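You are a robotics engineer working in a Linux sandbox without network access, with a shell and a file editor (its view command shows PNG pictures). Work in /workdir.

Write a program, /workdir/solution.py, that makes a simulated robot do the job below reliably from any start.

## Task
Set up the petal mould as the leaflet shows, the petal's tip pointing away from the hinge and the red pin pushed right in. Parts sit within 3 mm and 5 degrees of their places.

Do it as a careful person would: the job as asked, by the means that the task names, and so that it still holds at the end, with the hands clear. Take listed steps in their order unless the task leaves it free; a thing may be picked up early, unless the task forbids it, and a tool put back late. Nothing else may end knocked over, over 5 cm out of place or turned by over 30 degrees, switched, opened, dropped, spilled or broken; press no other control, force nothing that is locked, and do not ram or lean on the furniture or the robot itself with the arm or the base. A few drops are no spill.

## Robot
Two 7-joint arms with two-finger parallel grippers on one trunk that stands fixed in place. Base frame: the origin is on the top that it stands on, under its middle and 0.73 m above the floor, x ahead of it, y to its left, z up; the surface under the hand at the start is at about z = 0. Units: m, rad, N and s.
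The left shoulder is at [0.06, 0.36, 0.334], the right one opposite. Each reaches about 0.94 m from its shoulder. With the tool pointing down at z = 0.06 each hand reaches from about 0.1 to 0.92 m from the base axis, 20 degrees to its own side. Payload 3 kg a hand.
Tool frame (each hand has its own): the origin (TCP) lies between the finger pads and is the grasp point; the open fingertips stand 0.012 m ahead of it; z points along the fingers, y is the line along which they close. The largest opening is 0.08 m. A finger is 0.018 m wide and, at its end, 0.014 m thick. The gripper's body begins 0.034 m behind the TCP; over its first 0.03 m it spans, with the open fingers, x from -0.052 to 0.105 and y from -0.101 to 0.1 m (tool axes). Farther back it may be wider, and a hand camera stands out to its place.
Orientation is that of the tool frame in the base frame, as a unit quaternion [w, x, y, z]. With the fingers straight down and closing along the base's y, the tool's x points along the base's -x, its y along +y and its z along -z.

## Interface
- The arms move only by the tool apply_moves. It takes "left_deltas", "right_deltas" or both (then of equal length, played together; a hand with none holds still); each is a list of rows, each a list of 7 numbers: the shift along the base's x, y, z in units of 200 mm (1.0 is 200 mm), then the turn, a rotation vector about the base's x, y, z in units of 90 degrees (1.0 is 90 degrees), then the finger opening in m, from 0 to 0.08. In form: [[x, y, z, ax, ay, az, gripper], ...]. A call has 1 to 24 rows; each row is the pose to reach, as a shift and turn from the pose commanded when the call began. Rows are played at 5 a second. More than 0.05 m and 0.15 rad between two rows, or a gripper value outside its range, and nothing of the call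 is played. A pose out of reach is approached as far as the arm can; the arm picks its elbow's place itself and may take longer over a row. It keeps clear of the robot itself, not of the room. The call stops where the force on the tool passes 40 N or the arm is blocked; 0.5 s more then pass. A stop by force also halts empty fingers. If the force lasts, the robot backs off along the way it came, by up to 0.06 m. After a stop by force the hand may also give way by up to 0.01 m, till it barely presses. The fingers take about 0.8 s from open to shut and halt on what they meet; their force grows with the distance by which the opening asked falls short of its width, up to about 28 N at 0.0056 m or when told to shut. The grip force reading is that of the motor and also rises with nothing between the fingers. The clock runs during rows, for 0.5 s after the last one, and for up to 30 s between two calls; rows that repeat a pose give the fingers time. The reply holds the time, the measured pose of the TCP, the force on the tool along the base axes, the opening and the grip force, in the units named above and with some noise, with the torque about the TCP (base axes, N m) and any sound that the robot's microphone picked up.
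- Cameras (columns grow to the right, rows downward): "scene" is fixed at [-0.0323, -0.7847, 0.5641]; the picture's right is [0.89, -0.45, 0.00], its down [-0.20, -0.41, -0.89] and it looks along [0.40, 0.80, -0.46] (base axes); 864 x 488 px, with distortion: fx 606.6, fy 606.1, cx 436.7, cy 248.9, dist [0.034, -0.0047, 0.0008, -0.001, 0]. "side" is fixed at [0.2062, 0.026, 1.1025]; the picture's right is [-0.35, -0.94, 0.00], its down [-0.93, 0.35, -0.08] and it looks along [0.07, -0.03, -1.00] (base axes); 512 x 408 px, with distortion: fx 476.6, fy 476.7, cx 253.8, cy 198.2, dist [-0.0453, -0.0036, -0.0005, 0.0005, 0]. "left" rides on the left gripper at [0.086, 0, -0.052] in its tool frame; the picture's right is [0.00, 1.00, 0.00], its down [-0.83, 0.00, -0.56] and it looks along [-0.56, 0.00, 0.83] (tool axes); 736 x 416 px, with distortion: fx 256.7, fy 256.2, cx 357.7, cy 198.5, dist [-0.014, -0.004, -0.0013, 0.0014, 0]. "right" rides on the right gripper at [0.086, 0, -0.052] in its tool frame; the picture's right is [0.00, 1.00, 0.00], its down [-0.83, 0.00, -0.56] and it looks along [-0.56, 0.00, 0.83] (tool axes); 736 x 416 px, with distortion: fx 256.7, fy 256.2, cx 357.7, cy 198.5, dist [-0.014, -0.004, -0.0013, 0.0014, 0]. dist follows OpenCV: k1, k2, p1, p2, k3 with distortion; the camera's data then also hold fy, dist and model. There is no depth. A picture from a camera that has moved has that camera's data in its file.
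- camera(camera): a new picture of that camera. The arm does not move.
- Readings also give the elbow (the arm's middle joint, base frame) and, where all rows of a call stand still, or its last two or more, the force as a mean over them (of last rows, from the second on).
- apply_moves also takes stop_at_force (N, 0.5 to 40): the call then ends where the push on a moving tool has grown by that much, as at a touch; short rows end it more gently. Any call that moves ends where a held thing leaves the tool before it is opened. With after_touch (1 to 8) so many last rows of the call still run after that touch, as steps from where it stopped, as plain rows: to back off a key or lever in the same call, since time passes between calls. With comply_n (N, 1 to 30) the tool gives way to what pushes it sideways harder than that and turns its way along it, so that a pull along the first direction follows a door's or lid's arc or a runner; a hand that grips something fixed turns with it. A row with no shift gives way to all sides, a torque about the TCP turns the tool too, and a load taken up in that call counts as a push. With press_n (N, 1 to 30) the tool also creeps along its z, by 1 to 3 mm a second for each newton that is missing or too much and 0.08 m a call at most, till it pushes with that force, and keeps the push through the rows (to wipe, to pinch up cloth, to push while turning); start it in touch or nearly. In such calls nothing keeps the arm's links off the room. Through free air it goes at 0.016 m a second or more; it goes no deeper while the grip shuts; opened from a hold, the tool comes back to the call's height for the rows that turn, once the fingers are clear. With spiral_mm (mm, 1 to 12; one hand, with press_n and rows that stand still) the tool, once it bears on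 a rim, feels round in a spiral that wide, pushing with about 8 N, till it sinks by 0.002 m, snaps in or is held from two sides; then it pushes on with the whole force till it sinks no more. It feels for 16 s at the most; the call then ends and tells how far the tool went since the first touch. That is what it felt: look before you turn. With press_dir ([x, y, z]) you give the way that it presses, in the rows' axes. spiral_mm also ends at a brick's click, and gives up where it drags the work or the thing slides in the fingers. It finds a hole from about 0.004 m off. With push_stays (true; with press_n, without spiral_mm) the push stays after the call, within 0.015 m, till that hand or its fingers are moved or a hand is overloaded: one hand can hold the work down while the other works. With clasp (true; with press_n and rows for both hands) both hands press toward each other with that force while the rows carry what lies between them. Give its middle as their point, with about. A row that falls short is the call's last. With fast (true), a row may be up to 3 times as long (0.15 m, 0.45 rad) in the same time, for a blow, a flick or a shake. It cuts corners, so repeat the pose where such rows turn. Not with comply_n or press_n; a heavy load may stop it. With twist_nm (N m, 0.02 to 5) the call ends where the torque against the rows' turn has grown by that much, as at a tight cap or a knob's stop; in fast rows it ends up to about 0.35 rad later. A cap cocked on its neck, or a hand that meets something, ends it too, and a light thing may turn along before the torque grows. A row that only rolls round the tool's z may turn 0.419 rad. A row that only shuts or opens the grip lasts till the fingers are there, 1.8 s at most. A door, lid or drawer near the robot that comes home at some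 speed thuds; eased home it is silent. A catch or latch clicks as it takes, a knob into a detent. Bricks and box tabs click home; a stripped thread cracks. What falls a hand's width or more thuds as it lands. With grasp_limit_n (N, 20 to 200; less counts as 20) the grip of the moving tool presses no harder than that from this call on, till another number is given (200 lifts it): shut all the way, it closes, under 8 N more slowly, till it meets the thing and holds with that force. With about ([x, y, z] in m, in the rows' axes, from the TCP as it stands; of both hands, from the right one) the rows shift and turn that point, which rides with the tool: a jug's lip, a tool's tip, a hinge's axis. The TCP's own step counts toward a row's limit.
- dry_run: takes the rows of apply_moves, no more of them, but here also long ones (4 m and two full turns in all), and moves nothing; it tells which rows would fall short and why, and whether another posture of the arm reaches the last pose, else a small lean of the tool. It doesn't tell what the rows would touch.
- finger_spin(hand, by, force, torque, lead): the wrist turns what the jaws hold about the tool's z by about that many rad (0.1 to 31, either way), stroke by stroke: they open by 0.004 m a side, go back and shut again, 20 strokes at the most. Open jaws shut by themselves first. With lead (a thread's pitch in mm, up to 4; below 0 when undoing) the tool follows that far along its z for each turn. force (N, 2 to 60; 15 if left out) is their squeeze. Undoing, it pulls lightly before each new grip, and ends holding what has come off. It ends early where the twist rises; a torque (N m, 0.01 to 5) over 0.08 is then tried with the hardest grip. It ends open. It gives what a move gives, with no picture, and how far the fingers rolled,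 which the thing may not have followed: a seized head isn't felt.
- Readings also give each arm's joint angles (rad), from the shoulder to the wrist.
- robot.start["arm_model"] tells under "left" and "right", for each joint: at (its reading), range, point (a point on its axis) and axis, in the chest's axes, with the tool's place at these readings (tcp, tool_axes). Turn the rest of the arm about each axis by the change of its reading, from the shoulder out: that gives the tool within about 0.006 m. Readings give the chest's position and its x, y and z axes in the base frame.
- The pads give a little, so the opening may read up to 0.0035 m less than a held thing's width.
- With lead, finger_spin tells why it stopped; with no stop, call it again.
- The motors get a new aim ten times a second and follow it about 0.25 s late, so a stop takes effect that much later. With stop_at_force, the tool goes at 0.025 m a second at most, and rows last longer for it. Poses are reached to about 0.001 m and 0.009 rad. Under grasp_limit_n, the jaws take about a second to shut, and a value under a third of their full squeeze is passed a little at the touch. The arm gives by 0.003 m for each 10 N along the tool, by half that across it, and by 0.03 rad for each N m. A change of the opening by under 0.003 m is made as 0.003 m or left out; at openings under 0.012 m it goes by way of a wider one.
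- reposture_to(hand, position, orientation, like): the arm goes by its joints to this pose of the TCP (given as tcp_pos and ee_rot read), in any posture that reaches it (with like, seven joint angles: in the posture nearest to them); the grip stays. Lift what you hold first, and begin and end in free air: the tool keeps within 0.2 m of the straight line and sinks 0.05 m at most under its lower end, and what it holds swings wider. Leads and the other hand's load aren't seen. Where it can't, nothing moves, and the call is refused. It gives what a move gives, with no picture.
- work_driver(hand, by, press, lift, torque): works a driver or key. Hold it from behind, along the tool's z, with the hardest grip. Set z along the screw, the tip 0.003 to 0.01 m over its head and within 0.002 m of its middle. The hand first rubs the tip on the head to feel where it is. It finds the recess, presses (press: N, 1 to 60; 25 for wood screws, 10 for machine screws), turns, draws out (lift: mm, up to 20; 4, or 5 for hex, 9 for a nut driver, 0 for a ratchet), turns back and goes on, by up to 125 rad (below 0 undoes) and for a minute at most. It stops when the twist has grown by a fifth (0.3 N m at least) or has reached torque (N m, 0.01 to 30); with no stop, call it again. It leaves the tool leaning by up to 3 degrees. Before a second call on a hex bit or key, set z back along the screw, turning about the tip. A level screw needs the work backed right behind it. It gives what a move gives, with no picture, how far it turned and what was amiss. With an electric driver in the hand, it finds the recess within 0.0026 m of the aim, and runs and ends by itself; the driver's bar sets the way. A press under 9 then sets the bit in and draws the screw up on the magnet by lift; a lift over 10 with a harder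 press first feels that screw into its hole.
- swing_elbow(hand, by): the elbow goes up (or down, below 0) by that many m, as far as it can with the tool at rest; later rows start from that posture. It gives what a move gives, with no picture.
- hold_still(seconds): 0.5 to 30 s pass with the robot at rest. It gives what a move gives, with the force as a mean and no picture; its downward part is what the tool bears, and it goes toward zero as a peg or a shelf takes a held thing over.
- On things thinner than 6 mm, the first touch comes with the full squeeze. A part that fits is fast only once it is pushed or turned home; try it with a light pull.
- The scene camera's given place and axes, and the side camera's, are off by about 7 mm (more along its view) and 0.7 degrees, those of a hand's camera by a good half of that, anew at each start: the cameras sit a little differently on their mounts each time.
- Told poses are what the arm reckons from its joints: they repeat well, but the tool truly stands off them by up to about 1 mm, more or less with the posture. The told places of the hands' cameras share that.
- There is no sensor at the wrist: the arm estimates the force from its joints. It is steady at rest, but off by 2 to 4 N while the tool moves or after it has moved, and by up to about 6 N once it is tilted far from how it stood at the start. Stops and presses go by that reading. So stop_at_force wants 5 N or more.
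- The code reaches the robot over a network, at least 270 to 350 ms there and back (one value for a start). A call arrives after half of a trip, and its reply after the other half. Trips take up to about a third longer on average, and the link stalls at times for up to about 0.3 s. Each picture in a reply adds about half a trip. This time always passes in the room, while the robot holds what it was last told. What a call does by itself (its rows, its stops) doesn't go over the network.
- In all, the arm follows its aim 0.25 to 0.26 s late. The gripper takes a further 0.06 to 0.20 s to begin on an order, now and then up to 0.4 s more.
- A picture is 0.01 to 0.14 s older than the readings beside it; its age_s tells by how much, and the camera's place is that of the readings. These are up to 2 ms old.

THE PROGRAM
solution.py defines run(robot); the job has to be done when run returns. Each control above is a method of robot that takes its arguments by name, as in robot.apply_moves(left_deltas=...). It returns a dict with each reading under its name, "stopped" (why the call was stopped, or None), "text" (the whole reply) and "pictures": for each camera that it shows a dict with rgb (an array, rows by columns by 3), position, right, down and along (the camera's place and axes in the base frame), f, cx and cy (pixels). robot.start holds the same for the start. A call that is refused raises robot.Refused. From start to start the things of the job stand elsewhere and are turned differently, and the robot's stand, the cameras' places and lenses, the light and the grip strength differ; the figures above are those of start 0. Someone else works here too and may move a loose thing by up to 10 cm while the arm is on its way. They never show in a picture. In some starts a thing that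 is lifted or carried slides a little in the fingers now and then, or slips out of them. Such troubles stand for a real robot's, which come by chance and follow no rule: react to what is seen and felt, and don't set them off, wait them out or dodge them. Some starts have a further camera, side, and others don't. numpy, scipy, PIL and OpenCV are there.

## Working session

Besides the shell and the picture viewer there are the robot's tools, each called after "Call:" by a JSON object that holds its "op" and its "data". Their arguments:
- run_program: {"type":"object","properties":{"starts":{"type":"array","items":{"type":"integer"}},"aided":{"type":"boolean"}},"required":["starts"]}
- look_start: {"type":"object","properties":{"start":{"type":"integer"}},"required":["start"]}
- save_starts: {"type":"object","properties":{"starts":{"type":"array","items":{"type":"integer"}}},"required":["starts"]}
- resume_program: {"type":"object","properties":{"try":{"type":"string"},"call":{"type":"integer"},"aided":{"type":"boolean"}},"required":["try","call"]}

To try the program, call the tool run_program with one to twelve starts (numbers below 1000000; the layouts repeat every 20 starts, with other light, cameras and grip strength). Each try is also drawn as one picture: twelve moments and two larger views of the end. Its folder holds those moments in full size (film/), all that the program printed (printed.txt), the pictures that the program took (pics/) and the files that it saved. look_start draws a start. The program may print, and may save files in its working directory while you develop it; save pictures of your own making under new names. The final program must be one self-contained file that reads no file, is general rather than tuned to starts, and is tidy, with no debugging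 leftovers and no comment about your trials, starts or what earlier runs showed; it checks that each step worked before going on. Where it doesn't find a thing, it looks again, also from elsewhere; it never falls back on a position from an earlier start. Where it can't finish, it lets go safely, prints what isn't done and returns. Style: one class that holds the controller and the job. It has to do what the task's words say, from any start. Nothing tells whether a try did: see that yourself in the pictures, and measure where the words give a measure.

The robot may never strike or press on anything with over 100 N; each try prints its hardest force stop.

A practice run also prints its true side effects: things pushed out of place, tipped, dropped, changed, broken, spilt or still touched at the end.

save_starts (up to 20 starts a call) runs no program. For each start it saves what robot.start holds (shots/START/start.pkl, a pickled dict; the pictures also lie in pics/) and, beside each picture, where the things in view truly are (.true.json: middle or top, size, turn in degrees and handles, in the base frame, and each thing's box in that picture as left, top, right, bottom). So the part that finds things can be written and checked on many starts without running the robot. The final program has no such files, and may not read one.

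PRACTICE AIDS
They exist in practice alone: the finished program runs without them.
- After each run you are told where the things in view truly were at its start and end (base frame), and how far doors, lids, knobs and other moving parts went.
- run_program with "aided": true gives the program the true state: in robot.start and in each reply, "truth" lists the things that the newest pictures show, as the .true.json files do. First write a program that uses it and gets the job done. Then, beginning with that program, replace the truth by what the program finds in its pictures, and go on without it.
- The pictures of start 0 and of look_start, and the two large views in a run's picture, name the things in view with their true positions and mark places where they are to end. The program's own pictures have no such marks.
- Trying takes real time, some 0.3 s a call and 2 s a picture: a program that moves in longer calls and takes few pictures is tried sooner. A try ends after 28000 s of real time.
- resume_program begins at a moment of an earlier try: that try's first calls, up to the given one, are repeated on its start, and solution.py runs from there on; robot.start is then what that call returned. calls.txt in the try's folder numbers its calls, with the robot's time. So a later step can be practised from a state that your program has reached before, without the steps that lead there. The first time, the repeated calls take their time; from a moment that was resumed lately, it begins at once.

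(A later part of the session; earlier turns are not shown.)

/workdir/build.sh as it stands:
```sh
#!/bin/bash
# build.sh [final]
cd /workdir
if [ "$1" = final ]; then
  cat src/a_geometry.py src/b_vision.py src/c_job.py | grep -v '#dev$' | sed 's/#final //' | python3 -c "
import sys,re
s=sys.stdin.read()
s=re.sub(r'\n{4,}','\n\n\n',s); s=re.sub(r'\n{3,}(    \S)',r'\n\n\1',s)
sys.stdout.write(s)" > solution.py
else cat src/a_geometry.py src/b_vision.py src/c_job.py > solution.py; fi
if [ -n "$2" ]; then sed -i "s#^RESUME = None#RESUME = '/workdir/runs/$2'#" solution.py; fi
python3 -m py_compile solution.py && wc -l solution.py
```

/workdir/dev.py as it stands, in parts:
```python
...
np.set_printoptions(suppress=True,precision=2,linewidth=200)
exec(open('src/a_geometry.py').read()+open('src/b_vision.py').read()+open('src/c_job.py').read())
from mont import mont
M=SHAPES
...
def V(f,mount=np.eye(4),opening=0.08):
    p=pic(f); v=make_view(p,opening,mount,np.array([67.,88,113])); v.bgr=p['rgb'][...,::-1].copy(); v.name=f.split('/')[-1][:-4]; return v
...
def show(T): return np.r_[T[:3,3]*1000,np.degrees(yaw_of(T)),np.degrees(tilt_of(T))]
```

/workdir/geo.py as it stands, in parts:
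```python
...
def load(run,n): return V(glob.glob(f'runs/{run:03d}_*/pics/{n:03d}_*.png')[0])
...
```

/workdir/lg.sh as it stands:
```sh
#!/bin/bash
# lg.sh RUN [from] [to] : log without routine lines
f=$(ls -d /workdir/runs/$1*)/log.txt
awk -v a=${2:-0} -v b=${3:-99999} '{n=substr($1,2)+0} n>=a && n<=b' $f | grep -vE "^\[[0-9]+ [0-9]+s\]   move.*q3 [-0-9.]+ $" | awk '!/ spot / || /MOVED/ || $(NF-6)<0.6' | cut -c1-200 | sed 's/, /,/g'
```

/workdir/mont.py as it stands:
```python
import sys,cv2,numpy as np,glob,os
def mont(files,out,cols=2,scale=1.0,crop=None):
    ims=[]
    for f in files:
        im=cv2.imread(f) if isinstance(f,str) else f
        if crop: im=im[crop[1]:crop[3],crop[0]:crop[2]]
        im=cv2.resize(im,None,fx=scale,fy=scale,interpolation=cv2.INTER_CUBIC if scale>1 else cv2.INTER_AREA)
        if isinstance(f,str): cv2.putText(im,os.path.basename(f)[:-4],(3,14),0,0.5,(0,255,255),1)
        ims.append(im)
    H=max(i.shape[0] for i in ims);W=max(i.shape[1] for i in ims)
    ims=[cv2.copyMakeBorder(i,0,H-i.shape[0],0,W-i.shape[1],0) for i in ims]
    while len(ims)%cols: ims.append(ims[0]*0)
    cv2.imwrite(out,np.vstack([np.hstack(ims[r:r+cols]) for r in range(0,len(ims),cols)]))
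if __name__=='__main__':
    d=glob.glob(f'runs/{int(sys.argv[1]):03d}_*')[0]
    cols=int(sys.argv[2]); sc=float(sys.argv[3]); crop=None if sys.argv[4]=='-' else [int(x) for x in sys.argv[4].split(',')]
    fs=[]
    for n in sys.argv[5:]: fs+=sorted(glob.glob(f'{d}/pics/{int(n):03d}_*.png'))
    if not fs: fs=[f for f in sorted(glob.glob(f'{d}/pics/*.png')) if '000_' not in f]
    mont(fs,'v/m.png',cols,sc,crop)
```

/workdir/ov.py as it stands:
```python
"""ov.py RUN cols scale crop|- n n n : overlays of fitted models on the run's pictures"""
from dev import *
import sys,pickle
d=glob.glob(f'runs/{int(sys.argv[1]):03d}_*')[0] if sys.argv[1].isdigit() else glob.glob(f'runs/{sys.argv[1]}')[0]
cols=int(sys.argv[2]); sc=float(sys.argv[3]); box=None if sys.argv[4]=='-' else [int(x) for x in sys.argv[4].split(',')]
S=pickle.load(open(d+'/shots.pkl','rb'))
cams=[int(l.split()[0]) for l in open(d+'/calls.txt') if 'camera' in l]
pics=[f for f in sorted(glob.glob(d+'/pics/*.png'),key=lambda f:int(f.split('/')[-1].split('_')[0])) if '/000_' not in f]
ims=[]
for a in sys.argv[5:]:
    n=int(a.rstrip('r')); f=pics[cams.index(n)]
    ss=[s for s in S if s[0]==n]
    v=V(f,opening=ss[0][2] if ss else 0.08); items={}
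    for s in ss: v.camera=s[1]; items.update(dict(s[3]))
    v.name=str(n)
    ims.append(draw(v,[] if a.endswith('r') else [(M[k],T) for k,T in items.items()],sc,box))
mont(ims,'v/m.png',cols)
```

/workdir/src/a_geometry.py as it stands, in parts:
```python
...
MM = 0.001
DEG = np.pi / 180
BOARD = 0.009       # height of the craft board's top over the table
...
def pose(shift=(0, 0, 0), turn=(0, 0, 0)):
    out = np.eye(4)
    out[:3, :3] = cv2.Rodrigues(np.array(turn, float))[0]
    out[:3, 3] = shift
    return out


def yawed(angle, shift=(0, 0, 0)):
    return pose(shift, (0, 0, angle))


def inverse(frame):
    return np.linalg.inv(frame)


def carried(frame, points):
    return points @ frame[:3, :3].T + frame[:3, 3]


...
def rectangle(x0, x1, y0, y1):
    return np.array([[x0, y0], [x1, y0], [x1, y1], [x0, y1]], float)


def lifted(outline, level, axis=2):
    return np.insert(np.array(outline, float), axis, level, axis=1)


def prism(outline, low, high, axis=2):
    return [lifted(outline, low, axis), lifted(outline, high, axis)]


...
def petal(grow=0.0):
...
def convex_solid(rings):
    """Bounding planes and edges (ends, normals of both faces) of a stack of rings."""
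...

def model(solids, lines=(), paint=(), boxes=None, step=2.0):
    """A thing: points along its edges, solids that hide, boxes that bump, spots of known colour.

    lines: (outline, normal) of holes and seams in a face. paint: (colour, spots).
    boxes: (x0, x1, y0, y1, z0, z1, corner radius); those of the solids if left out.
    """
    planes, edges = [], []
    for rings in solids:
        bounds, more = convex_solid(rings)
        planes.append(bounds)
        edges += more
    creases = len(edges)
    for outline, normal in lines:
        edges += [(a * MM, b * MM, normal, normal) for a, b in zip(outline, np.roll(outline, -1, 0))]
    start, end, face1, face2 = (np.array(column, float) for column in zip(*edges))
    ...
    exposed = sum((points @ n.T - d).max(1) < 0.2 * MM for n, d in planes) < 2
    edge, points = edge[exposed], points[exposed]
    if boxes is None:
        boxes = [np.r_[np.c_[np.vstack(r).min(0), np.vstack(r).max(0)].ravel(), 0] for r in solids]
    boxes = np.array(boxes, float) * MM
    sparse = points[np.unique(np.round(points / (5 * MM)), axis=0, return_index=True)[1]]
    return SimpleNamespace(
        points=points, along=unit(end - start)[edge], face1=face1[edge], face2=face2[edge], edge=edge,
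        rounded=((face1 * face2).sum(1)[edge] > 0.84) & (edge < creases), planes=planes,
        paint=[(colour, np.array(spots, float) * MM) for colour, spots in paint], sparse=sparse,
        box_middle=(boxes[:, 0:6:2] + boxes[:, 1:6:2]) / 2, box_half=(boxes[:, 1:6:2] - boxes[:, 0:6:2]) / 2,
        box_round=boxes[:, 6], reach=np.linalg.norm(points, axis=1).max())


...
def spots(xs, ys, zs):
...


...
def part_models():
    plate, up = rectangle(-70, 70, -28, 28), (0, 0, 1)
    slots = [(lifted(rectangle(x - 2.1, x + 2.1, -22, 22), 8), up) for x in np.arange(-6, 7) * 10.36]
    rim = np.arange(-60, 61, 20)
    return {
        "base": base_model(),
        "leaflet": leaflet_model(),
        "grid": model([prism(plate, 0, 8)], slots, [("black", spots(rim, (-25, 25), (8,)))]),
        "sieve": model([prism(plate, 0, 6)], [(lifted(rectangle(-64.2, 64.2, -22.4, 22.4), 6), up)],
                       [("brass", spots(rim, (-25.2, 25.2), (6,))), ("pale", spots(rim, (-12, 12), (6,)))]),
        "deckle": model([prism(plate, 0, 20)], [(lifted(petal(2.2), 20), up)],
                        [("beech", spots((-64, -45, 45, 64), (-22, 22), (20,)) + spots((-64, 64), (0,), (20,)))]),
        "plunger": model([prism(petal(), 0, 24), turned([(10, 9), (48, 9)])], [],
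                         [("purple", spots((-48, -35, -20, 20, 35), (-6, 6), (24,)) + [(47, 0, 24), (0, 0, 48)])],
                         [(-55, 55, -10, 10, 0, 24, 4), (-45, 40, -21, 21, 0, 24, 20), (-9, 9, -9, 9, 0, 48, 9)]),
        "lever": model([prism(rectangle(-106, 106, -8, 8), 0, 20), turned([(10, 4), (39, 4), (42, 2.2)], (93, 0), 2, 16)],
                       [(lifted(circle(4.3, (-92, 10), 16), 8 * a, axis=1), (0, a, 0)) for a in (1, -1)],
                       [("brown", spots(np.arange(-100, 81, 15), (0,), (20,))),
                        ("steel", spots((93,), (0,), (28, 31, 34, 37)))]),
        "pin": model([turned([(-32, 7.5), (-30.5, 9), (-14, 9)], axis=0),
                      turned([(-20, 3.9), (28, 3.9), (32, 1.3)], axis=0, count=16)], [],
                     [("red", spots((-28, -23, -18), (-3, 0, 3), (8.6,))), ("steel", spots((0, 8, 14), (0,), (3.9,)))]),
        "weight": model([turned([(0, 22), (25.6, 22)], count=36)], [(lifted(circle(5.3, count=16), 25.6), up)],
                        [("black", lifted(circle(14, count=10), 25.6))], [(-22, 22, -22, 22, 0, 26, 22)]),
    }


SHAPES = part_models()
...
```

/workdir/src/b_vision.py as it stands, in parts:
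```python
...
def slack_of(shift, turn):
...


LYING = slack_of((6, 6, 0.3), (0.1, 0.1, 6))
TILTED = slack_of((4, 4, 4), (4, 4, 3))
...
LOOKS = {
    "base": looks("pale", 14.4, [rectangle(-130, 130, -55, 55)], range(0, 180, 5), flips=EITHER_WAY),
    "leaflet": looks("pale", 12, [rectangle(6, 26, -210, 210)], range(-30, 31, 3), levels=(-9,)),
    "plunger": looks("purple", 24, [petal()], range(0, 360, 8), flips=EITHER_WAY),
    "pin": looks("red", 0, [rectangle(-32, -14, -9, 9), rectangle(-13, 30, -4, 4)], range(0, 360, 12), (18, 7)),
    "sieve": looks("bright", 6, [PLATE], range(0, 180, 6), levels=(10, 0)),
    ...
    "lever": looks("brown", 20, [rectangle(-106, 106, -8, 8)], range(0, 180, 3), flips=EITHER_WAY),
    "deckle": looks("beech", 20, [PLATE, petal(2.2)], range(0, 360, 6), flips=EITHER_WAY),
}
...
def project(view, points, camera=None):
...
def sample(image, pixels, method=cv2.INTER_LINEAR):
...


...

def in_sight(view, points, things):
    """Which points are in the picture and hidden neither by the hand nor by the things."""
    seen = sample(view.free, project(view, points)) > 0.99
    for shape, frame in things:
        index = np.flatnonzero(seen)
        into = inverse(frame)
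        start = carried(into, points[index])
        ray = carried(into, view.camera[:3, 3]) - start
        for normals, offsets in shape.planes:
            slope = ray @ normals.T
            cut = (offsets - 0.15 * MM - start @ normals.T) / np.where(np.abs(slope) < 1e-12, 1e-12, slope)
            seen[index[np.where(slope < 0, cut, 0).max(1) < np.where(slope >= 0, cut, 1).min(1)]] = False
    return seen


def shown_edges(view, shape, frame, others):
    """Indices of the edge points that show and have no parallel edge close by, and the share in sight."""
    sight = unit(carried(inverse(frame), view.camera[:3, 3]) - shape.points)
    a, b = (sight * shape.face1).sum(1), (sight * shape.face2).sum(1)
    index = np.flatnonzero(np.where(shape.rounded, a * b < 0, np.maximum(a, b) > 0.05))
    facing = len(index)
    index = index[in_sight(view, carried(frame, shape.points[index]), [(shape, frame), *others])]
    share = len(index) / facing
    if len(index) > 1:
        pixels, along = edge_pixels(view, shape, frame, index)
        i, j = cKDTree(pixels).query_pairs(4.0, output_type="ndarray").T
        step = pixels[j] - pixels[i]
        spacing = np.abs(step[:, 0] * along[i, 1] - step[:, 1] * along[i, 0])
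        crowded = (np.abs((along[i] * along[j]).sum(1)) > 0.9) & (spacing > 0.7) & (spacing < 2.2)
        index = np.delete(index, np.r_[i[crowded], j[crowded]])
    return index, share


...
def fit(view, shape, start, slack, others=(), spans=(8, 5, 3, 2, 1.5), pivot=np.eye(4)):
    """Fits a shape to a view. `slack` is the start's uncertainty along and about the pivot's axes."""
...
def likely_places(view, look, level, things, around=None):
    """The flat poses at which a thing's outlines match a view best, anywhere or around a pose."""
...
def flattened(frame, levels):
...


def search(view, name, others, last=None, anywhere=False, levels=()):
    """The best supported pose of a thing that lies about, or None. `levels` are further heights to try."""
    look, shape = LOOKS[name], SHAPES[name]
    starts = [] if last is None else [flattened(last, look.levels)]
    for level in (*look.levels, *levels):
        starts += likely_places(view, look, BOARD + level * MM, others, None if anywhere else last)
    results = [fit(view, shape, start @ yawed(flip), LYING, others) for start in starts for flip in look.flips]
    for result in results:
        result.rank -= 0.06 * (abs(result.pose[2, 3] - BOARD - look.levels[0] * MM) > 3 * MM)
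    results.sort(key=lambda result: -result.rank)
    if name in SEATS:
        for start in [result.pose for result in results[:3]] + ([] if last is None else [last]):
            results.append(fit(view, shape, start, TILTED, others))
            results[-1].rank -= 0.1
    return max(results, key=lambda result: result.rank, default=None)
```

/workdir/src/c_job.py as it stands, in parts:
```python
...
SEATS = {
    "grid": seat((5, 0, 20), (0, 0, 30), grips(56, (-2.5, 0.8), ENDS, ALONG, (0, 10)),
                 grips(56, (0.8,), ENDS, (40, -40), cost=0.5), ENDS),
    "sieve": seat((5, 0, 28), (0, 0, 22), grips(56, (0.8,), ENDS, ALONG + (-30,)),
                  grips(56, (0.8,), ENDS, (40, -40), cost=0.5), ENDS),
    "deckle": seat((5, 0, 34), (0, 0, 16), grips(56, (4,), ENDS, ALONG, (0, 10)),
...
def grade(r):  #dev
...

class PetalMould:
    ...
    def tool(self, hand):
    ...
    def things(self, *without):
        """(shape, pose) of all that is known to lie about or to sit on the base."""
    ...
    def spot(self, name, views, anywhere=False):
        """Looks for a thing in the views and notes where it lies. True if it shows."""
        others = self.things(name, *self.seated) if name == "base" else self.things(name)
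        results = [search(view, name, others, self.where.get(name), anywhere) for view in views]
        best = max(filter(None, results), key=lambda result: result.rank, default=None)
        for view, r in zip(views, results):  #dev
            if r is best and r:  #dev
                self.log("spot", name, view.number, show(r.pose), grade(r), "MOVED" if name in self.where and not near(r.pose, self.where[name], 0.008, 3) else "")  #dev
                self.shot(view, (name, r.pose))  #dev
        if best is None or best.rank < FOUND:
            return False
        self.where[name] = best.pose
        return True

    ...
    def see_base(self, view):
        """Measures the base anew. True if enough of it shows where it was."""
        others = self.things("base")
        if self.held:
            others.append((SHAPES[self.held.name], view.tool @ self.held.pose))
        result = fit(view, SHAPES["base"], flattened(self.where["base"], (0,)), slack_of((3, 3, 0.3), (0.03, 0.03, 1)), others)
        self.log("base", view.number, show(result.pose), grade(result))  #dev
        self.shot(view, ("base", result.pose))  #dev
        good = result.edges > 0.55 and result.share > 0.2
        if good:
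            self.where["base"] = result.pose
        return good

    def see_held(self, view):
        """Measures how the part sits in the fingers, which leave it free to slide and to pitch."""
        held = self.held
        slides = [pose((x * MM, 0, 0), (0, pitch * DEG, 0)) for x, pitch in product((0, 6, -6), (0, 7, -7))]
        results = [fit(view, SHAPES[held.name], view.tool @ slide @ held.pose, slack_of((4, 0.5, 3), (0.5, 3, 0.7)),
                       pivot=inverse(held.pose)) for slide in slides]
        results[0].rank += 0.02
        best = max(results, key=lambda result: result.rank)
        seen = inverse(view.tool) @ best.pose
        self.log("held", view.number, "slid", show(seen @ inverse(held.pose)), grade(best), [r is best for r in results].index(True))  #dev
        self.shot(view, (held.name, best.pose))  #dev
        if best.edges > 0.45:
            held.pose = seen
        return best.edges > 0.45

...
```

View /workdir/start0/pics/000_scene.png

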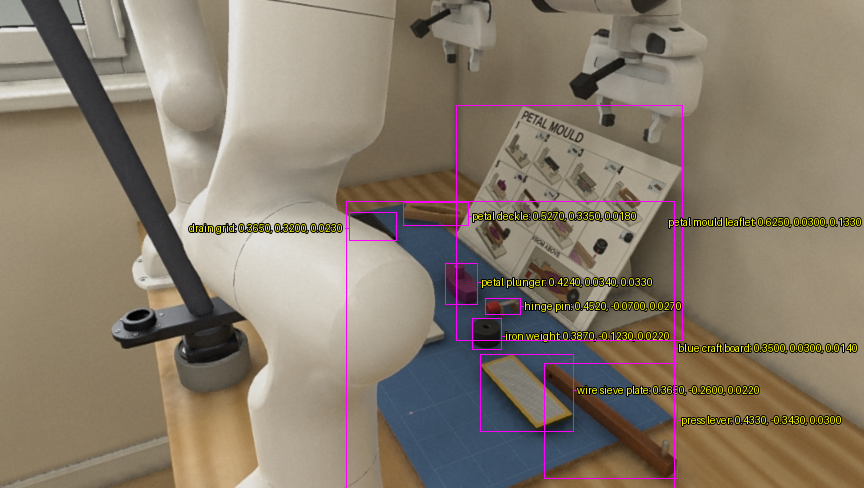

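```bash
cd /workdir && ./lg.sh 008 71 110 | head -40; ls runs/008_start11/pics | head -20; grep -n camera runs/008_start11/calls.txt | head -50 | cut -c1-80
```

```text
[73 198s] spot pin 73 [452.2,-69.9,27.0,0.0,0.0,-0.8] rank 0.74 e 0.74 c 1.00 s 0.98 MOVED
[73 198s] state saved
[73 198s] way deckle left [26.0,-0.0,17.5,-0.0,-170.0,-0.0] 0.07200000000000001 3.52
[79 221s] check 79 [0.5,0.3,-0.2,-0.2,-0.2,-0.0] rank 0.39 e 0.68 c 0.64 s 0.63
[83 231s] held 83 slid [2.6,0.1,-1.0,-0.2,-0.4,-0.1] rank 0.53 e 0.66 c 0.96 s 0.51 3
[83 231s] base 83 [275.7,35.4,8.8,-0.0,0.0,-90.1] rank 0.35 e 0.86 c 0.63 s 0.18
[85 231s] spot base 85 [274.2,35.7,9.0,-0.0,0.0,-89.9] rank 0.49 e 0.60 c 0.88 s 0.75 
[87 239s] held 87 slid [-0.8,0.1,0.2,-0.5,0.2,-0.2] rank 0.50 e 0.62 c 0.91 s 0.51 0
[87 239s] base 87 [275.8,35.5,8.8,-0.0,0.0,-90.2] rank 0.44 e 0.89 c 0.77 s 0.17
[89 239s] spot base 89 [274.2,35.7,9.0,-0.0,0.0,-89.9] rank 0.47 e 0.57 c 0.89 s 0.75 
[91 246s] held 91 slid [-0.0,-0.0,-0.0,-0.3,0.1,-0.2] rank 0.50 e 0.61 c 0.94 s 0.51 0
[91 246s] base 91 [275.7,35.4,9.0,-0.0,0.0,-90.1] rank 0.57 e 0.89 c 1.00 s 0.16
[93 246s] spot base 93 [274.3,35.7,9.0,0.0,0.0,-89.9] rank 0.48 e 0.59 c 0.88 s 0.75 
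[95 258s] held 95 slid [-7.0,0.3,-0.8,0.2,0.4,-0.1] rank 0.48 e 0.57 c 1.00 s 0.48 6
[97 263s]   move left 4 [506.8,394.2,26.8,57.2,-161.4,6.5] err [0.3,-0.0,2.6,0.2,-0.1,0.3] F [-0.5,-0.3,1.1] w 0.0556 q7 0.363 q3 0.026 stopped in row 4 (left hand): the force on the tool 
[103 270s] state saved
[103 270s] way deckle left [26.0,-0.0,17.5,-0.0,-170.0,-0.0] 0.07200000000000001 3.52
[109 294s] check 109 [0.3,0.2,-0.4,-0.1,-0.1,0.0] rank 0.38 e 0.68 c 0.62 s 0.63
092_right.json
092_right.png
093_left.json
093_left.png
094_right.json
094_right.png
098_left.json
098_left.png
102_left.json
102_left.png
107_left.json
107_left.png
108_left.json
108_left.png
109_right.json
109_right.png
112_left.json
112_left.png
113_left.json
113_left.png
5:5 10.6 s camera
6:6 11.3 s camera
9:9 45.2 s camera
11:11 51.0 s camera
13:13 55.9 s camera
15:15 61.4 s camera
17:17 66.8 s camera
19:19 71.8 s camera
21:21 77.0 s camera
22:22 77.5 s camera
24:24 98.3 s camera
28:28 106.5 s camera
34:34 118.1 s camera
36:36 121.7 s camera
39:39 127.5 s camera
44:44 136.5 s camera
46:46 141.6 s camera
47:47 142.2 s camera
49:49 159.4 s camera
53:53 167.2 s camera
58:58 176.6 s camera
60:60 180.0 s camera
63:63 184.9 s camera
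68:68 192.7 s camera
70:70 197.8 s camera
71:71 198.4 s camera
72:72 199.0 s camera
73:73 199.6 s camera
75:75 214.1 s camera
79:79 221.7 s camera
83:83 231.5 s camera
84:84 232.8 s camera
85:85 233.3 s camera
87:87 239.1 s camera
88:88 240.3 s camera
89:89 240.9 s camera
91:91 246.7 s camera
92:92 248.2 s camera
93:93 248.8 s camera
95:95 258.2 s camera
102:102 270.8 s camera
103:103 271.4 s camera
105:105 287.0 s camera
109:109 294.8 s camera
113:113 304.4 s camera
114:114 305.9 s camera
115:115 306.5 s camera
117:117 312.4 s camera
118:118 313.7 s camera
119:119 314.3 s camera
```

```bash
cd /workdir && ls runs/008_start11/pics/*.png | wc -l; awk '$1>71' runs/008_start11/calls.txt | grep -c camera;  grep -c camera runs/008_start11/calls.txt; ls runs/008_start11 runs/007_start11/pics | head -60 | tr '\n' ' '; df -h /workdir | tail -1; head -8 runs/008_start11/calls.txt | cut -c1-150
```

```text
94
93
119
runs/007_start11/pics: 000_left.json 000_left.png 000_right.json 000_right.png 000_scene.json 000_scene.png 000_side.json 000_side.png 006_left.json 006_left.png 008_right.json 008_right.png 012_left.json 012_left.png 015_left.json 015_left.png 017_left.json 017_left.png 021_right.json 021_right.png 024_right.json 024_right.png 026_right.json 026_right.png 029_left.json 029_left.png 031_right.json 031_right.png 034_left.json 034_left.png 039_left.json 039_left.png 047_left.json 047_left.png 049_left.json 049_left.png 053_left.json 053_left.png 059_left.json 059_left.png 062_left.json 062_left.png 063_right.json 063_right.png 066_right.json 066_right.png 070_right.json 070_right.png 076_right.json 076_right.png 079_right.json 079_right.png 082_right.json 082_right.png 088_right.json 088_right.png 090_left.json 090_left.png 091_right.json /dev/vda        252G  1.7G   80G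   2% /
1 2.0 s apply_moves
2 5.4 s apply_moves
3 7.7 s apply_moves
4 10.2 s apply_moves
5 10.6 s camera
6 11.3 s camera
7 43.1 s apply_moves
8 44.8 s apply_moves
```

```bash
cd /workdir && sed -i 's/f=pics\[cams.index(n)\]/f=pics[cams.index(n)-len(cams)]/' ov.py && python3 ov.py 8 2 2 170,20,570,380 79 83 83r 95
```

```text
(no output)
```

View /workdir/v/m.png

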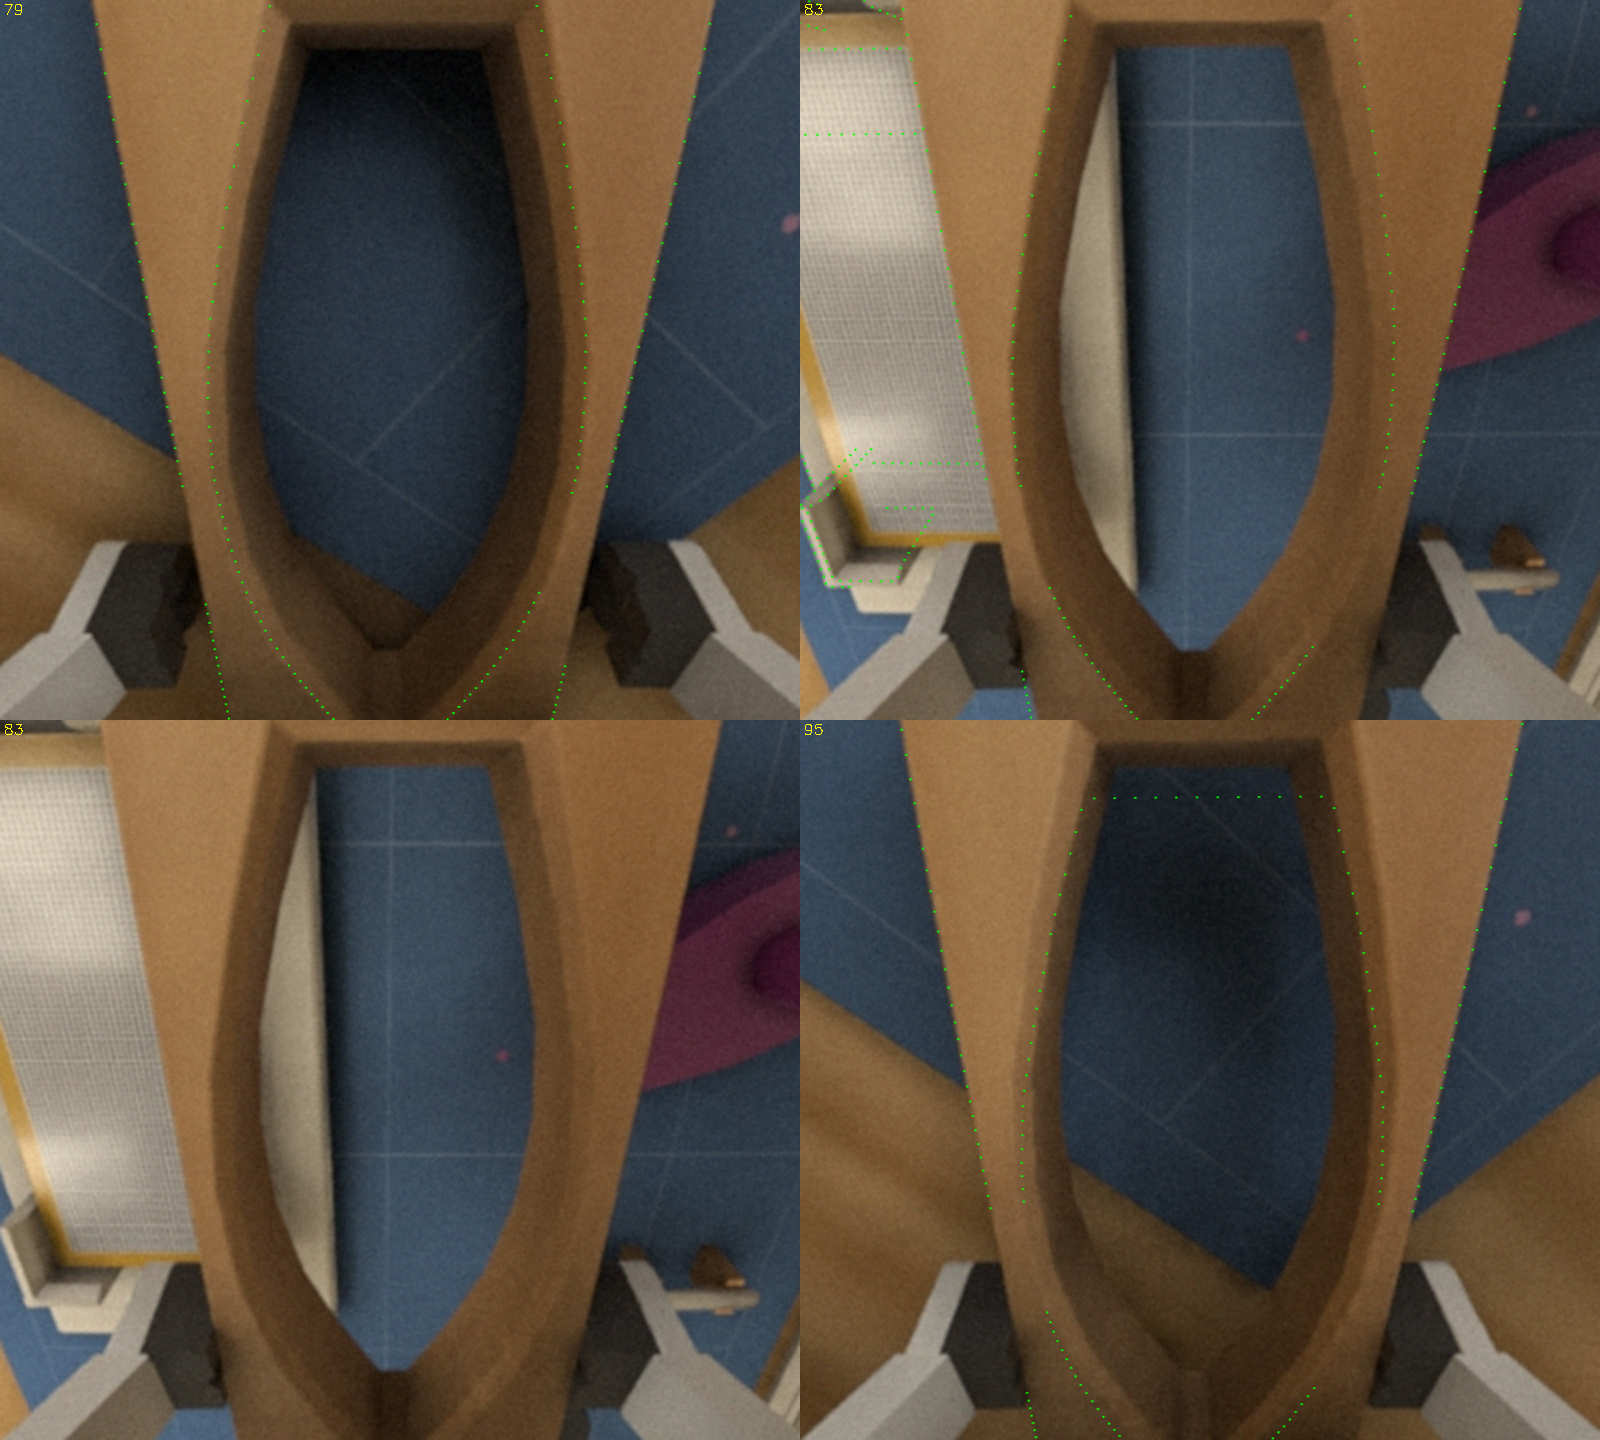

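```bash
cd /workdir && python3 - <<'E'
import re
s=open('src/a_geometry.py').read()
s=s.replace('''def model(solids, lines=(), paint=(), boxes=None, step=2.0):''','''def model(solids, lines=(), paint=(), boxes=None, step=2.0, bore=None):''')
s=s.replace('''    boxes: (x0, x1, y0, y1, z0, z1, corner radius); those of the solids if left out.
''','''    boxes: (x0, x1, y0, y1, z0, z1, corner radius); those of the solids if left out.
    bore: a solid that is cut out, so that one sees through it.
''')
s=s.replace('''& (edge < creases), planes=planes,
''','''& (edge < creases),
        planes=planes, bore=bore and convex_solid(bore)[0],
''')
s=s.replace('''        "deckle": model([prism(plate, 0, 20)], [(lifted(petal(2.2), 20), up)],
                        [("beech", spots((-64, -45, 45, 64), (-22, 22), (20,)) + spots((-64, 64), (0,), (20,)))]),''','''        "deckle": model([prism(plate, 0, 20)], [(lifted(petal(0.6), level), up) for level in (0, 17)],
                        [("beech", spots((-64, -45, 45, 64), (-22, 22), (20,)) + spots((-64, 64), (0,), (20,)))],
                        bore=prism(petal(1.2), -1, 21)),''')
open('src/a_geometry.py','w').write(s)
s=open('src/b_vision.py').read()
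old=s[s.index('def in_sight('):s.index('def shown_edges')]
new='''def passage(planes, start, ray):
    """The shares of their length at which rays enter and leave a convex solid."""
    normals, offsets = planes
    slope = ray @ normals.T
    cut = (offsets - 0.15 * MM - start @ normals.T) / np.where(np.abs(slope) < 1e-12, 1e-12, slope)
    return np.where(slope < 0, cut, 0).max(1), np.where(slope >= 0, cut, 1).min(1)


def in_sight(view, points, things):
    """Which points are in the picture and hidden neither by the hand nor by the things."""
    seen = sample(view.free, project(view, points)) > 0.99
    for shape, frame in things:
        index = np.flatnonzero(seen)
        into = inverse(frame)
        start = carried(into, points[index])
        ray = carried(into, view.camera[:3, 3]) - start
        for planes in shape.planes:
            enter, leave = passage(planes, start, ray)
            hidden = enter < leave
            if shape.bore:
                bore_enter, bore_leave = passage(shape.bore, start, ray)
                hidden &= (bore_enter > enter) | (bore_leave < leave)
            seen[index[hidden]] = False
    return seen


'''
s=s.replace(old,new)
open('src/b_vision.py','w').write(s)
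E
cat >> dev.py <<'E'
import pickle
def RV(run,n):
    """view n of a run with its calibrated camera, and the items fitted in it"""
    d=glob.glob(f'runs/{int(run):03d}_*')[0] if str(run).isdigit() else glob.glob(f'runs/{run}')[0]
    S=[s for s in pickle.load(open(d+'/shots.pkl','rb')) if s[0]==n]
    cams=[int(l.split()[0]) for l in open(d+'/calls.txt') if 'camera' in l]
    pics=[f for f in sorted(glob.glob(d+'/pics/*.png'),key=lambda f:int(f.split('/')[-1].split('_')[0])) if '/000_' not in f]
    v=V(pics[cams.index(n)-len(cams)],opening=S[0][2] if S else 0.08); items={}
    for s in S: v.camera=s[1]; items.update(dict(s[3]))
    v.name=str(n); return v,items
E
cat > t.py <<'E'
from dev import *
plate, up = rectangle(-70, 70, -28, 28), (0, 0, 1)
vs=[RV(8,n) for n in (75,79,83,87,91,95,105,109,113)]
def mk(g0,z1,g1,top):
    L=[(lifted(petal(g0), 0), up),(lifted(petal(g1), z1), up)]+([(lifted(petal(top),20),up)] if top else [])
    return model([prism(plate, 0, 20)],L,[("beech", spots((-64, -45, 45, 64), (-22, 22), (20,)) + spots((-64, 64), (0,), (20,)))],bore=prism(petal(1.2), -1, 21))
for args in [(.6,17,.6,0),(.6,16,.6,0),(.6,15,.6,0),(.6,14,.6,0),(.3,16,.3,0),(.9,16,.9,0),(.6,16,.6,2.2),(.6,16,.6,2.6)]:
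    sh=mk(*args); out=[]
    for v,it in vs:
        T=it['deckle'] if v.name not in('83','87','91','95') else v.tool@inverse(vs[1][0].tool)@vs[1][1]['deckle']
        r=fit(v,sh,T,TILTED); out.append(r.edges)
    print(args,np.array(out),round(np.mean(out),3))
E
python3 t.py
```

```text
(0.6, 17, 0.6, 0) [0.85 0.77 0.7  0.66 0.68 0.71 0.84 0.78 0.69] 0.741
(0.6, 16, 0.6, 0) [0.84 0.64 0.61 0.61 0.67 0.59 0.84 0.63 0.61] 0.67
(0.6, 15, 0.6, 0) [0.8  0.59 0.57 0.63 0.61 0.59 0.79 0.56 0.61] 0.637
(0.6, 14, 0.6, 0) [0.77 0.6  0.57 0.61 0.59 0.55 0.76 0.55 0.59] 0.621
(0.3, 16, 0.3, 0) [0.75 0.59 0.53 0.56 0.58 0.53 0.75 0.57 0.51] 0.596
(0.9, 16, 0.9, 0) [0.84 0.66 0.69 0.69 0.69 0.66 0.84 0.69 0.68] 0.716
(0.6, 16, 0.6, 2.2) [0.81 0.56 0.58 0.61 0.6  0.57 0.81 0.58 0.59] 0.636
(0.6, 16, 0.6, 2.6) [0.76 0.56 0.56 0.55 0.54 0.54 0.76 0.55 0.56] 0.597
```

```bash
cd /workdir && cat >> t.py <<'E'
E
sed -i 's/^for args in .*/for args in [(.6,17.5,.6,0),(.6,18,.6,0),(.8,17,.8,0),(.8,17.5,.8,0),(.8,18,.8,0),(1,17,1,0),(1,17.5,1,0),(1,18,1,0),(.8,17.5,.8,2.2),(.8,17.5,.8,2.6),(.8,17.5,.8,3)]:/' t.py && python3 t.py
```

```text
(0.6, 17.5, 0.6, 0) [0.86 0.81 0.72 0.66 0.7  0.75 0.85 0.82 0.7 ] 0.763
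(0.6, 18, 0.6, 0) [0.85 0.78 0.66 0.63 0.66 0.72 0.84 0.78 0.65] 0.729
(0.8, 17, 0.8, 0) [0.87 0.86 0.81 0.77 0.79 0.82 0.85 0.87 0.77] 0.823
(0.8, 17.5, 0.8, 0) [0.87 0.86 0.79 0.76 0.79 0.82 0.84 0.87 0.76] 0.819
(0.8, 18, 0.8, 0) [0.82 0.77 0.71 0.7  0.73 0.74 0.81 0.77 0.69] 0.749
(1, 17, 1, 0) [0.83 0.83 0.81 0.79 0.81 0.82 0.81 0.85 0.77] 0.814
(1, 17.5, 1, 0) [0.81 0.79 0.77 0.77 0.8  0.78 0.8  0.8  0.76] 0.786
(1, 18, 1, 0) [0.79 0.67 0.71 0.69 0.72 0.69 0.77 0.71 0.7 ] 0.718
(0.8, 17.5, 0.8, 2.2) [0.83 0.74 0.68 0.66 0.68 0.7  0.82 0.74 0.67] 0.723
(0.8, 17.5, 0.8, 2.6) [0.8  0.79 0.74 0.72 0.73 0.75 0.78 0.8  0.73] 0.76
(0.8, 17.5, 0.8, 3) [0.72 0.72 0.69 0.67 0.7  0.73 0.7  0.73 0.67] 0.703
```

```bash
cd /workdir && sed -i 's/\[(lifted(petal(0.6), level), up) for level in (0, 17)\]/[(lifted(petal(0.85), level), up) for level in (0, 17)]/; s/bore=prism(petal(1.2), -1, 21)/bore=prism(petal(1.3), -1, 21)/; s/\[PLATE, petal(2.2)\]/[PLATE, petal(1.5)]/' src/a_geometry.py src/b_vision.py && cat t_find.py && cat > t.py <<'E'
from dev import *
vs=[RV(8,n) for n in (73,75,79,83,95,103,105)]
sh=M['deckle']
for v,it in vs:
    if 'deckle' not in it: continue
    T=it['deckle']
    r=fit(v,sh,T,TILTED); f=fit(v,sh,T@yawed(np.pi),TILTED); print(v.name,grade(r),'|',grade(f), show(inverse(T)@r.pose))
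    if v.name in ('83','95'):
        for x,p in product((0,6,-6),(0,7,-7)):
            q=fit(v,sh,v.tool@pose((x*MM,0,0),(0,p*DEG,0))@inverse(v.tool)@r.pose,slack_of((4,.5,3),(.5,3,.7)),pivot=inverse(r.pose)@v.tool); print('   ',x,p,grade(q),show(inverse(r.pose)@q.pose))
E
python3 t.py
```

```text
from dev import *
plate=rectangle(-70,70,-28,28)
S={'base':(14.4,0,'pale',[rectangle(-130,130,-55,55)],False,np.arange(0,180,5)),
'grid':(8,10,'black',[plate],False,np.arange(0,180,6)),
'sieve':(6,10,'bright',[plate],False,np.arange(0,180,6)),
'deckle':(20,0,'beech',[plate,petal(2.2)],True,np.arange(0,360,6)),
'plunger':(24,0,'purple',[petal()],False,np.arange(0,360,8)),
'lever':(20,0,'brown',[rectangle(-106,106,-8,8)],False,np.arange(0,180,3)),
'pin':(0,18,'red',[rectangle(-32,-14,-9,9),rectangle(-14,30,-4,4)],False,np.arange(0,360,12)),
'weight':(25.6,0,'black',[circle(22)],False,[0])}
for st in (0,9,16):
    fs=F(f'005_start{st}'); T=truth(st)
    for hand,idx in (('left',[0,6,7]),('right',[1,2,3])):
        vs=[V(fs[i]) for i in idx]
        mount,base,q=calibrate(vs,M['base'],T['base'])
        v=vs[0]
        print(st,hand,'q',round(q,2),show(base))
        for n,(top,z0,col,out,hole,yaws) in S.items():
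            t=time.time()
            pl=likely_places(v,BOARD+(top+z0)*MM,col,out,hole,np.array(yaws)*DEG,[])
            t1=time.time()-t
            s=''
            for x,y,yaw in pl:
                best=None
                for flip in ((0,np.pi) if n in('base','deckle','plunger','lever') else (0,)):
                    r=fit(v,M[n],yawed(yaw+flip,(x,y,BOARD+z0*MM)),np.r_[6*MM,6*MM,0.5*MM,0.3*DEG,0.3*DEG,6*DEG])
                    if best is None or r.score>best.score: best,oth=r,best
                    else: oth=r
                r=best
                d=np.linalg.norm(r.pose[:2,3]-T[n][:2,3])*1000 if n in T else -1
                s+=f" | d{d:.0f} yaw{(np.degrees(yaw_of(r.pose)-yaw_of(T[n]))+180)%360-180:.0f} e{r.edges:.2f} c{r.colour:.2f} s{r.share:.2f}"+(f" f{oth.score:.2f}" if oth else '')
            print('  ',n,f'{t1:.1f}/{time.time()-t:.1f}s',s)
75 rank 0.85 e 0.86 c 1.00 s 0.95 | rank 0.64 e 0.65 c 1.00 s 0.93 [ 0.01 -0.14 -0.04 -0.04  0.51]
79 rank 0.49 e 0.86 c 0.62 s 0.74 | rank 0.25 e 0.41 c 0.66 s 0.71 [ 0.44 -0.03 -0.06  0.    0.18]
83 rank 0.71 e 0.82 c 0.95 s 0.68 | rank 0.34 e 0.41 c 0.90 s 0.68 [ 1.29  0.17 -0.28  0.3   0.62]
    0 0 rank 0.71 e 0.82 c 0.95 s 0.68 [ 0. -0. -0.  0.  0.]
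    0 7 rank 0.25 e 0.30 c 0.94 s 0.65 [-1.42  0.08  4.32  0.24  5.26]
    0 -7 rank 0.71 e 0.82 c 0.95 s 0.68 [-0.   -0.    0.    0.    0.01]
    6 0 rank 0.36 e 0.42 c 0.96 s 0.64 [-6.51 -0.22  1.65  0.14  3.49]
    6 7 rank 0.23 e 0.29 c 0.89 s 0.64 [-5.42  0.14  4.53 -0.22  6.06]
    6 -7 rank 0.49 e 0.57 c 0.96 s 0.67 [-1.85 -0.1   0.19  0.31  1.46]
    -6 0 rank 0.71 e 0.82 c 0.95 s 0.68 [ 0. -0. -0. -0.  0.]
    -6 7 rank 0.32 e 0.40 c 0.91 s 0.65 [ 3.77 -0.47  2.01 -0.21  6.39]
    -6 -7 rank 0.19 e 0.21 c 1.00 s 0.66 [ 8.14 -0.06 -3.5   0.09  5.7 ]
95 rank 0.49 e 0.83 c 0.65 s 0.68 | rank 0.31 e 0.35 c 1.00 s 0.61 [-6.33 -0.11  0.15 -0.01  0.93]
    0 0 rank 0.49 e 0.83 c 0.65 s 0.68 [ 0.   -0.    0.   -0.    0.01]
    0 7 rank 0.19 e 0.30 c 0.68 s 0.66 [-2.44 -0.26  4.46  0.34  5.82]
    0 -7 rank 0.49 e 0.83 c 0.65 s 0.68 [-0.    0.    0.01 -0.    0.02]
    6 0 rank 0.24 e 0.41 c 0.65 s 0.64 [-6.32 -0.2   1.81 -0.08  2.8 ]
    6 7 rank 0.15 e 0.24 c 0.68 s 0.64 [-5.52  0.27  4.91 -0.19  4.93]
    6 -7 rank 0.48 e 0.82 c 0.65 s 0.68 [-0.1   0.    0.03 -0.01  0.08]
    -6 0 rank 0.49 e 0.83 c 0.65 s 0.68 [ 0.  0. -0. -0.  0.]
    -6 7 rank 0.36 e 0.56 c 0.71 s 0.68 [ 1.59 -0.02  0.47  0.13  2.68]
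    -6 -7 rank 0.16 e 0.22 c 0.80 s 0.68 [ 6.81 -0.64 -5.03  0.19  5.13]
105 rank 0.83 e 0.84 c 1.00 s 0.95 | rank 0.63 e 0.63 c 1.00 s 0.94 [ 0.03 -0.19 -0.02 -0.03  0.63]
```

```bash
cd /workdir && python3 - <<'E'
s=open('src/b_vision.py').read()
old=s[s.index('def search('):]
new='''def search(view, name, others, last=None, anywhere=False, riders=()):
    """The best supported pose of a thing that lies about, or None. riders: (shape, pose) of what sits on it."""
    look, shape = LOOKS[name], SHAPES[name]
    starts = [] if last is None else [flattened(last, look.levels)]
    for level in look.levels:
        starts += likely_places(view, look, BOARD + level * MM, others, None if anywhere else last)
    results = [fit(view, shape, start, LYING, others + [(rider, start @ on) for rider, on in riders])
               for start in [start @ yawed(flip) for start in starts for flip in look.flips]]
    for result in results:
        result.rank -= 0.06 * (abs(result.pose[2, 3] - BOARD - look.levels[0] * MM) > 3 * MM)
    results.sort(key=lambda result: -result.rank)
    if name in SEATS:
        for start in [result.pose for result in results[:3]] + ([] if last is None else [last]):
            results.append(fit(view, shape, start, TILTED, others))
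            results[-1].rank -= 0.1
    return max(results, key=lambda result: result.rank, default=None)
'''
s=s.replace(old,new); open('src/b_vision.py','w').write(s)
s=open('src/c_job.py').read()
s=s.replace('''        others = self.things(name, *self.seated) if name == "base" else self.things(name)
        results = [search(view, name, others, self.where.get(name), anywhere) for view in views]
''','''        riders = {part: (SHAPES[part], on) for part, on in self.seated.items() if name == "base"}
        results = [search(view, name, self.things(name, *riders), self.where.get(name), anywhere, riders.values())
                   for view in views]
''')
s=s.replace("result.share > 0.2\n","result.share > 0.1\n")
s=s.replace('''        results[0].rank += 0.02
        best = max(results, key=lambda result: result.rank)
''','''        best = max(results, key=lambda result: result.edges + 0.05 * (result is results[0]))
''')
open('src/c_job.py','w').write(s)
E
./build.sh dev 007_start11/state71.pkl
```

```text
1210 solution.py
```

Call:
{"op": "resume_program", "data": {"try": "007_start11", "call": 71}}

```text
start 11: the program ran to its end; ended at 1515 s after 610 calls; force stops 0; side effects: none; picture: runs/009_start11/film.png
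truly, at the start (base frame, m): drain grid middle [0.365, 0.32, 0.023], turned -90.0 degrees; wire sieve plate middle [0.365, -0.26, 0.022], turned -90.0 degrees; petal deckle middle [0.49, 0.38, 0.019], turned 39.0 degrees; petal plunger middle [0.45, 0.052, 0.033], turned 33.0 degrees; press lever middle [0.463, -0.307, 0.03], turned 91.0 degrees; hinge pin middle [0.452, -0.07, 0.027], turned -90.0 degrees; iron weight middle [0.41, -0.137, 0.022], turned 121.0 degrees; petal mould leaflet middle [0.63, 0.005, 0.133], turned -90.0 degrees; mould base middle [0.275, 0.035, 0.063], turned -90.0 degrees; blue craft board middle [0.35, 0.03, 0.014], turned -90.0 degrees
truly, at the end (base frame, m): drain grid middle [0.288, 0.034, 0.033], turned -97.0 degrees; wire sieve plate middle [0.288, 0.034, 0.04], turned -97.0 degrees; petal deckle middle [0.288, 0.034, 0.053], turned -97.0 degrees; petal plunger middle [0.289, 0.034, 0.067], turned -97.0 degrees; press lever middle [0.288, 0.047, 0.112], turned -98.0 degrees; hinge pin middle [0.435, -0.07, 0.025], turned -89.0 degrees; iron weight middle [0.41, -0.137, 0.022], turned 120.0 degrees; mould base middle [0.289, 0.039, 0.063], turned -97.0 degrees; blue craft board middle [0.35, 0.03, 0.014], turned -90.0 degrees; petal mould leaflet middle [0.63, 0.005, 0.133], turned -90.0 degrees
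Not done: the pin could not be put in
```

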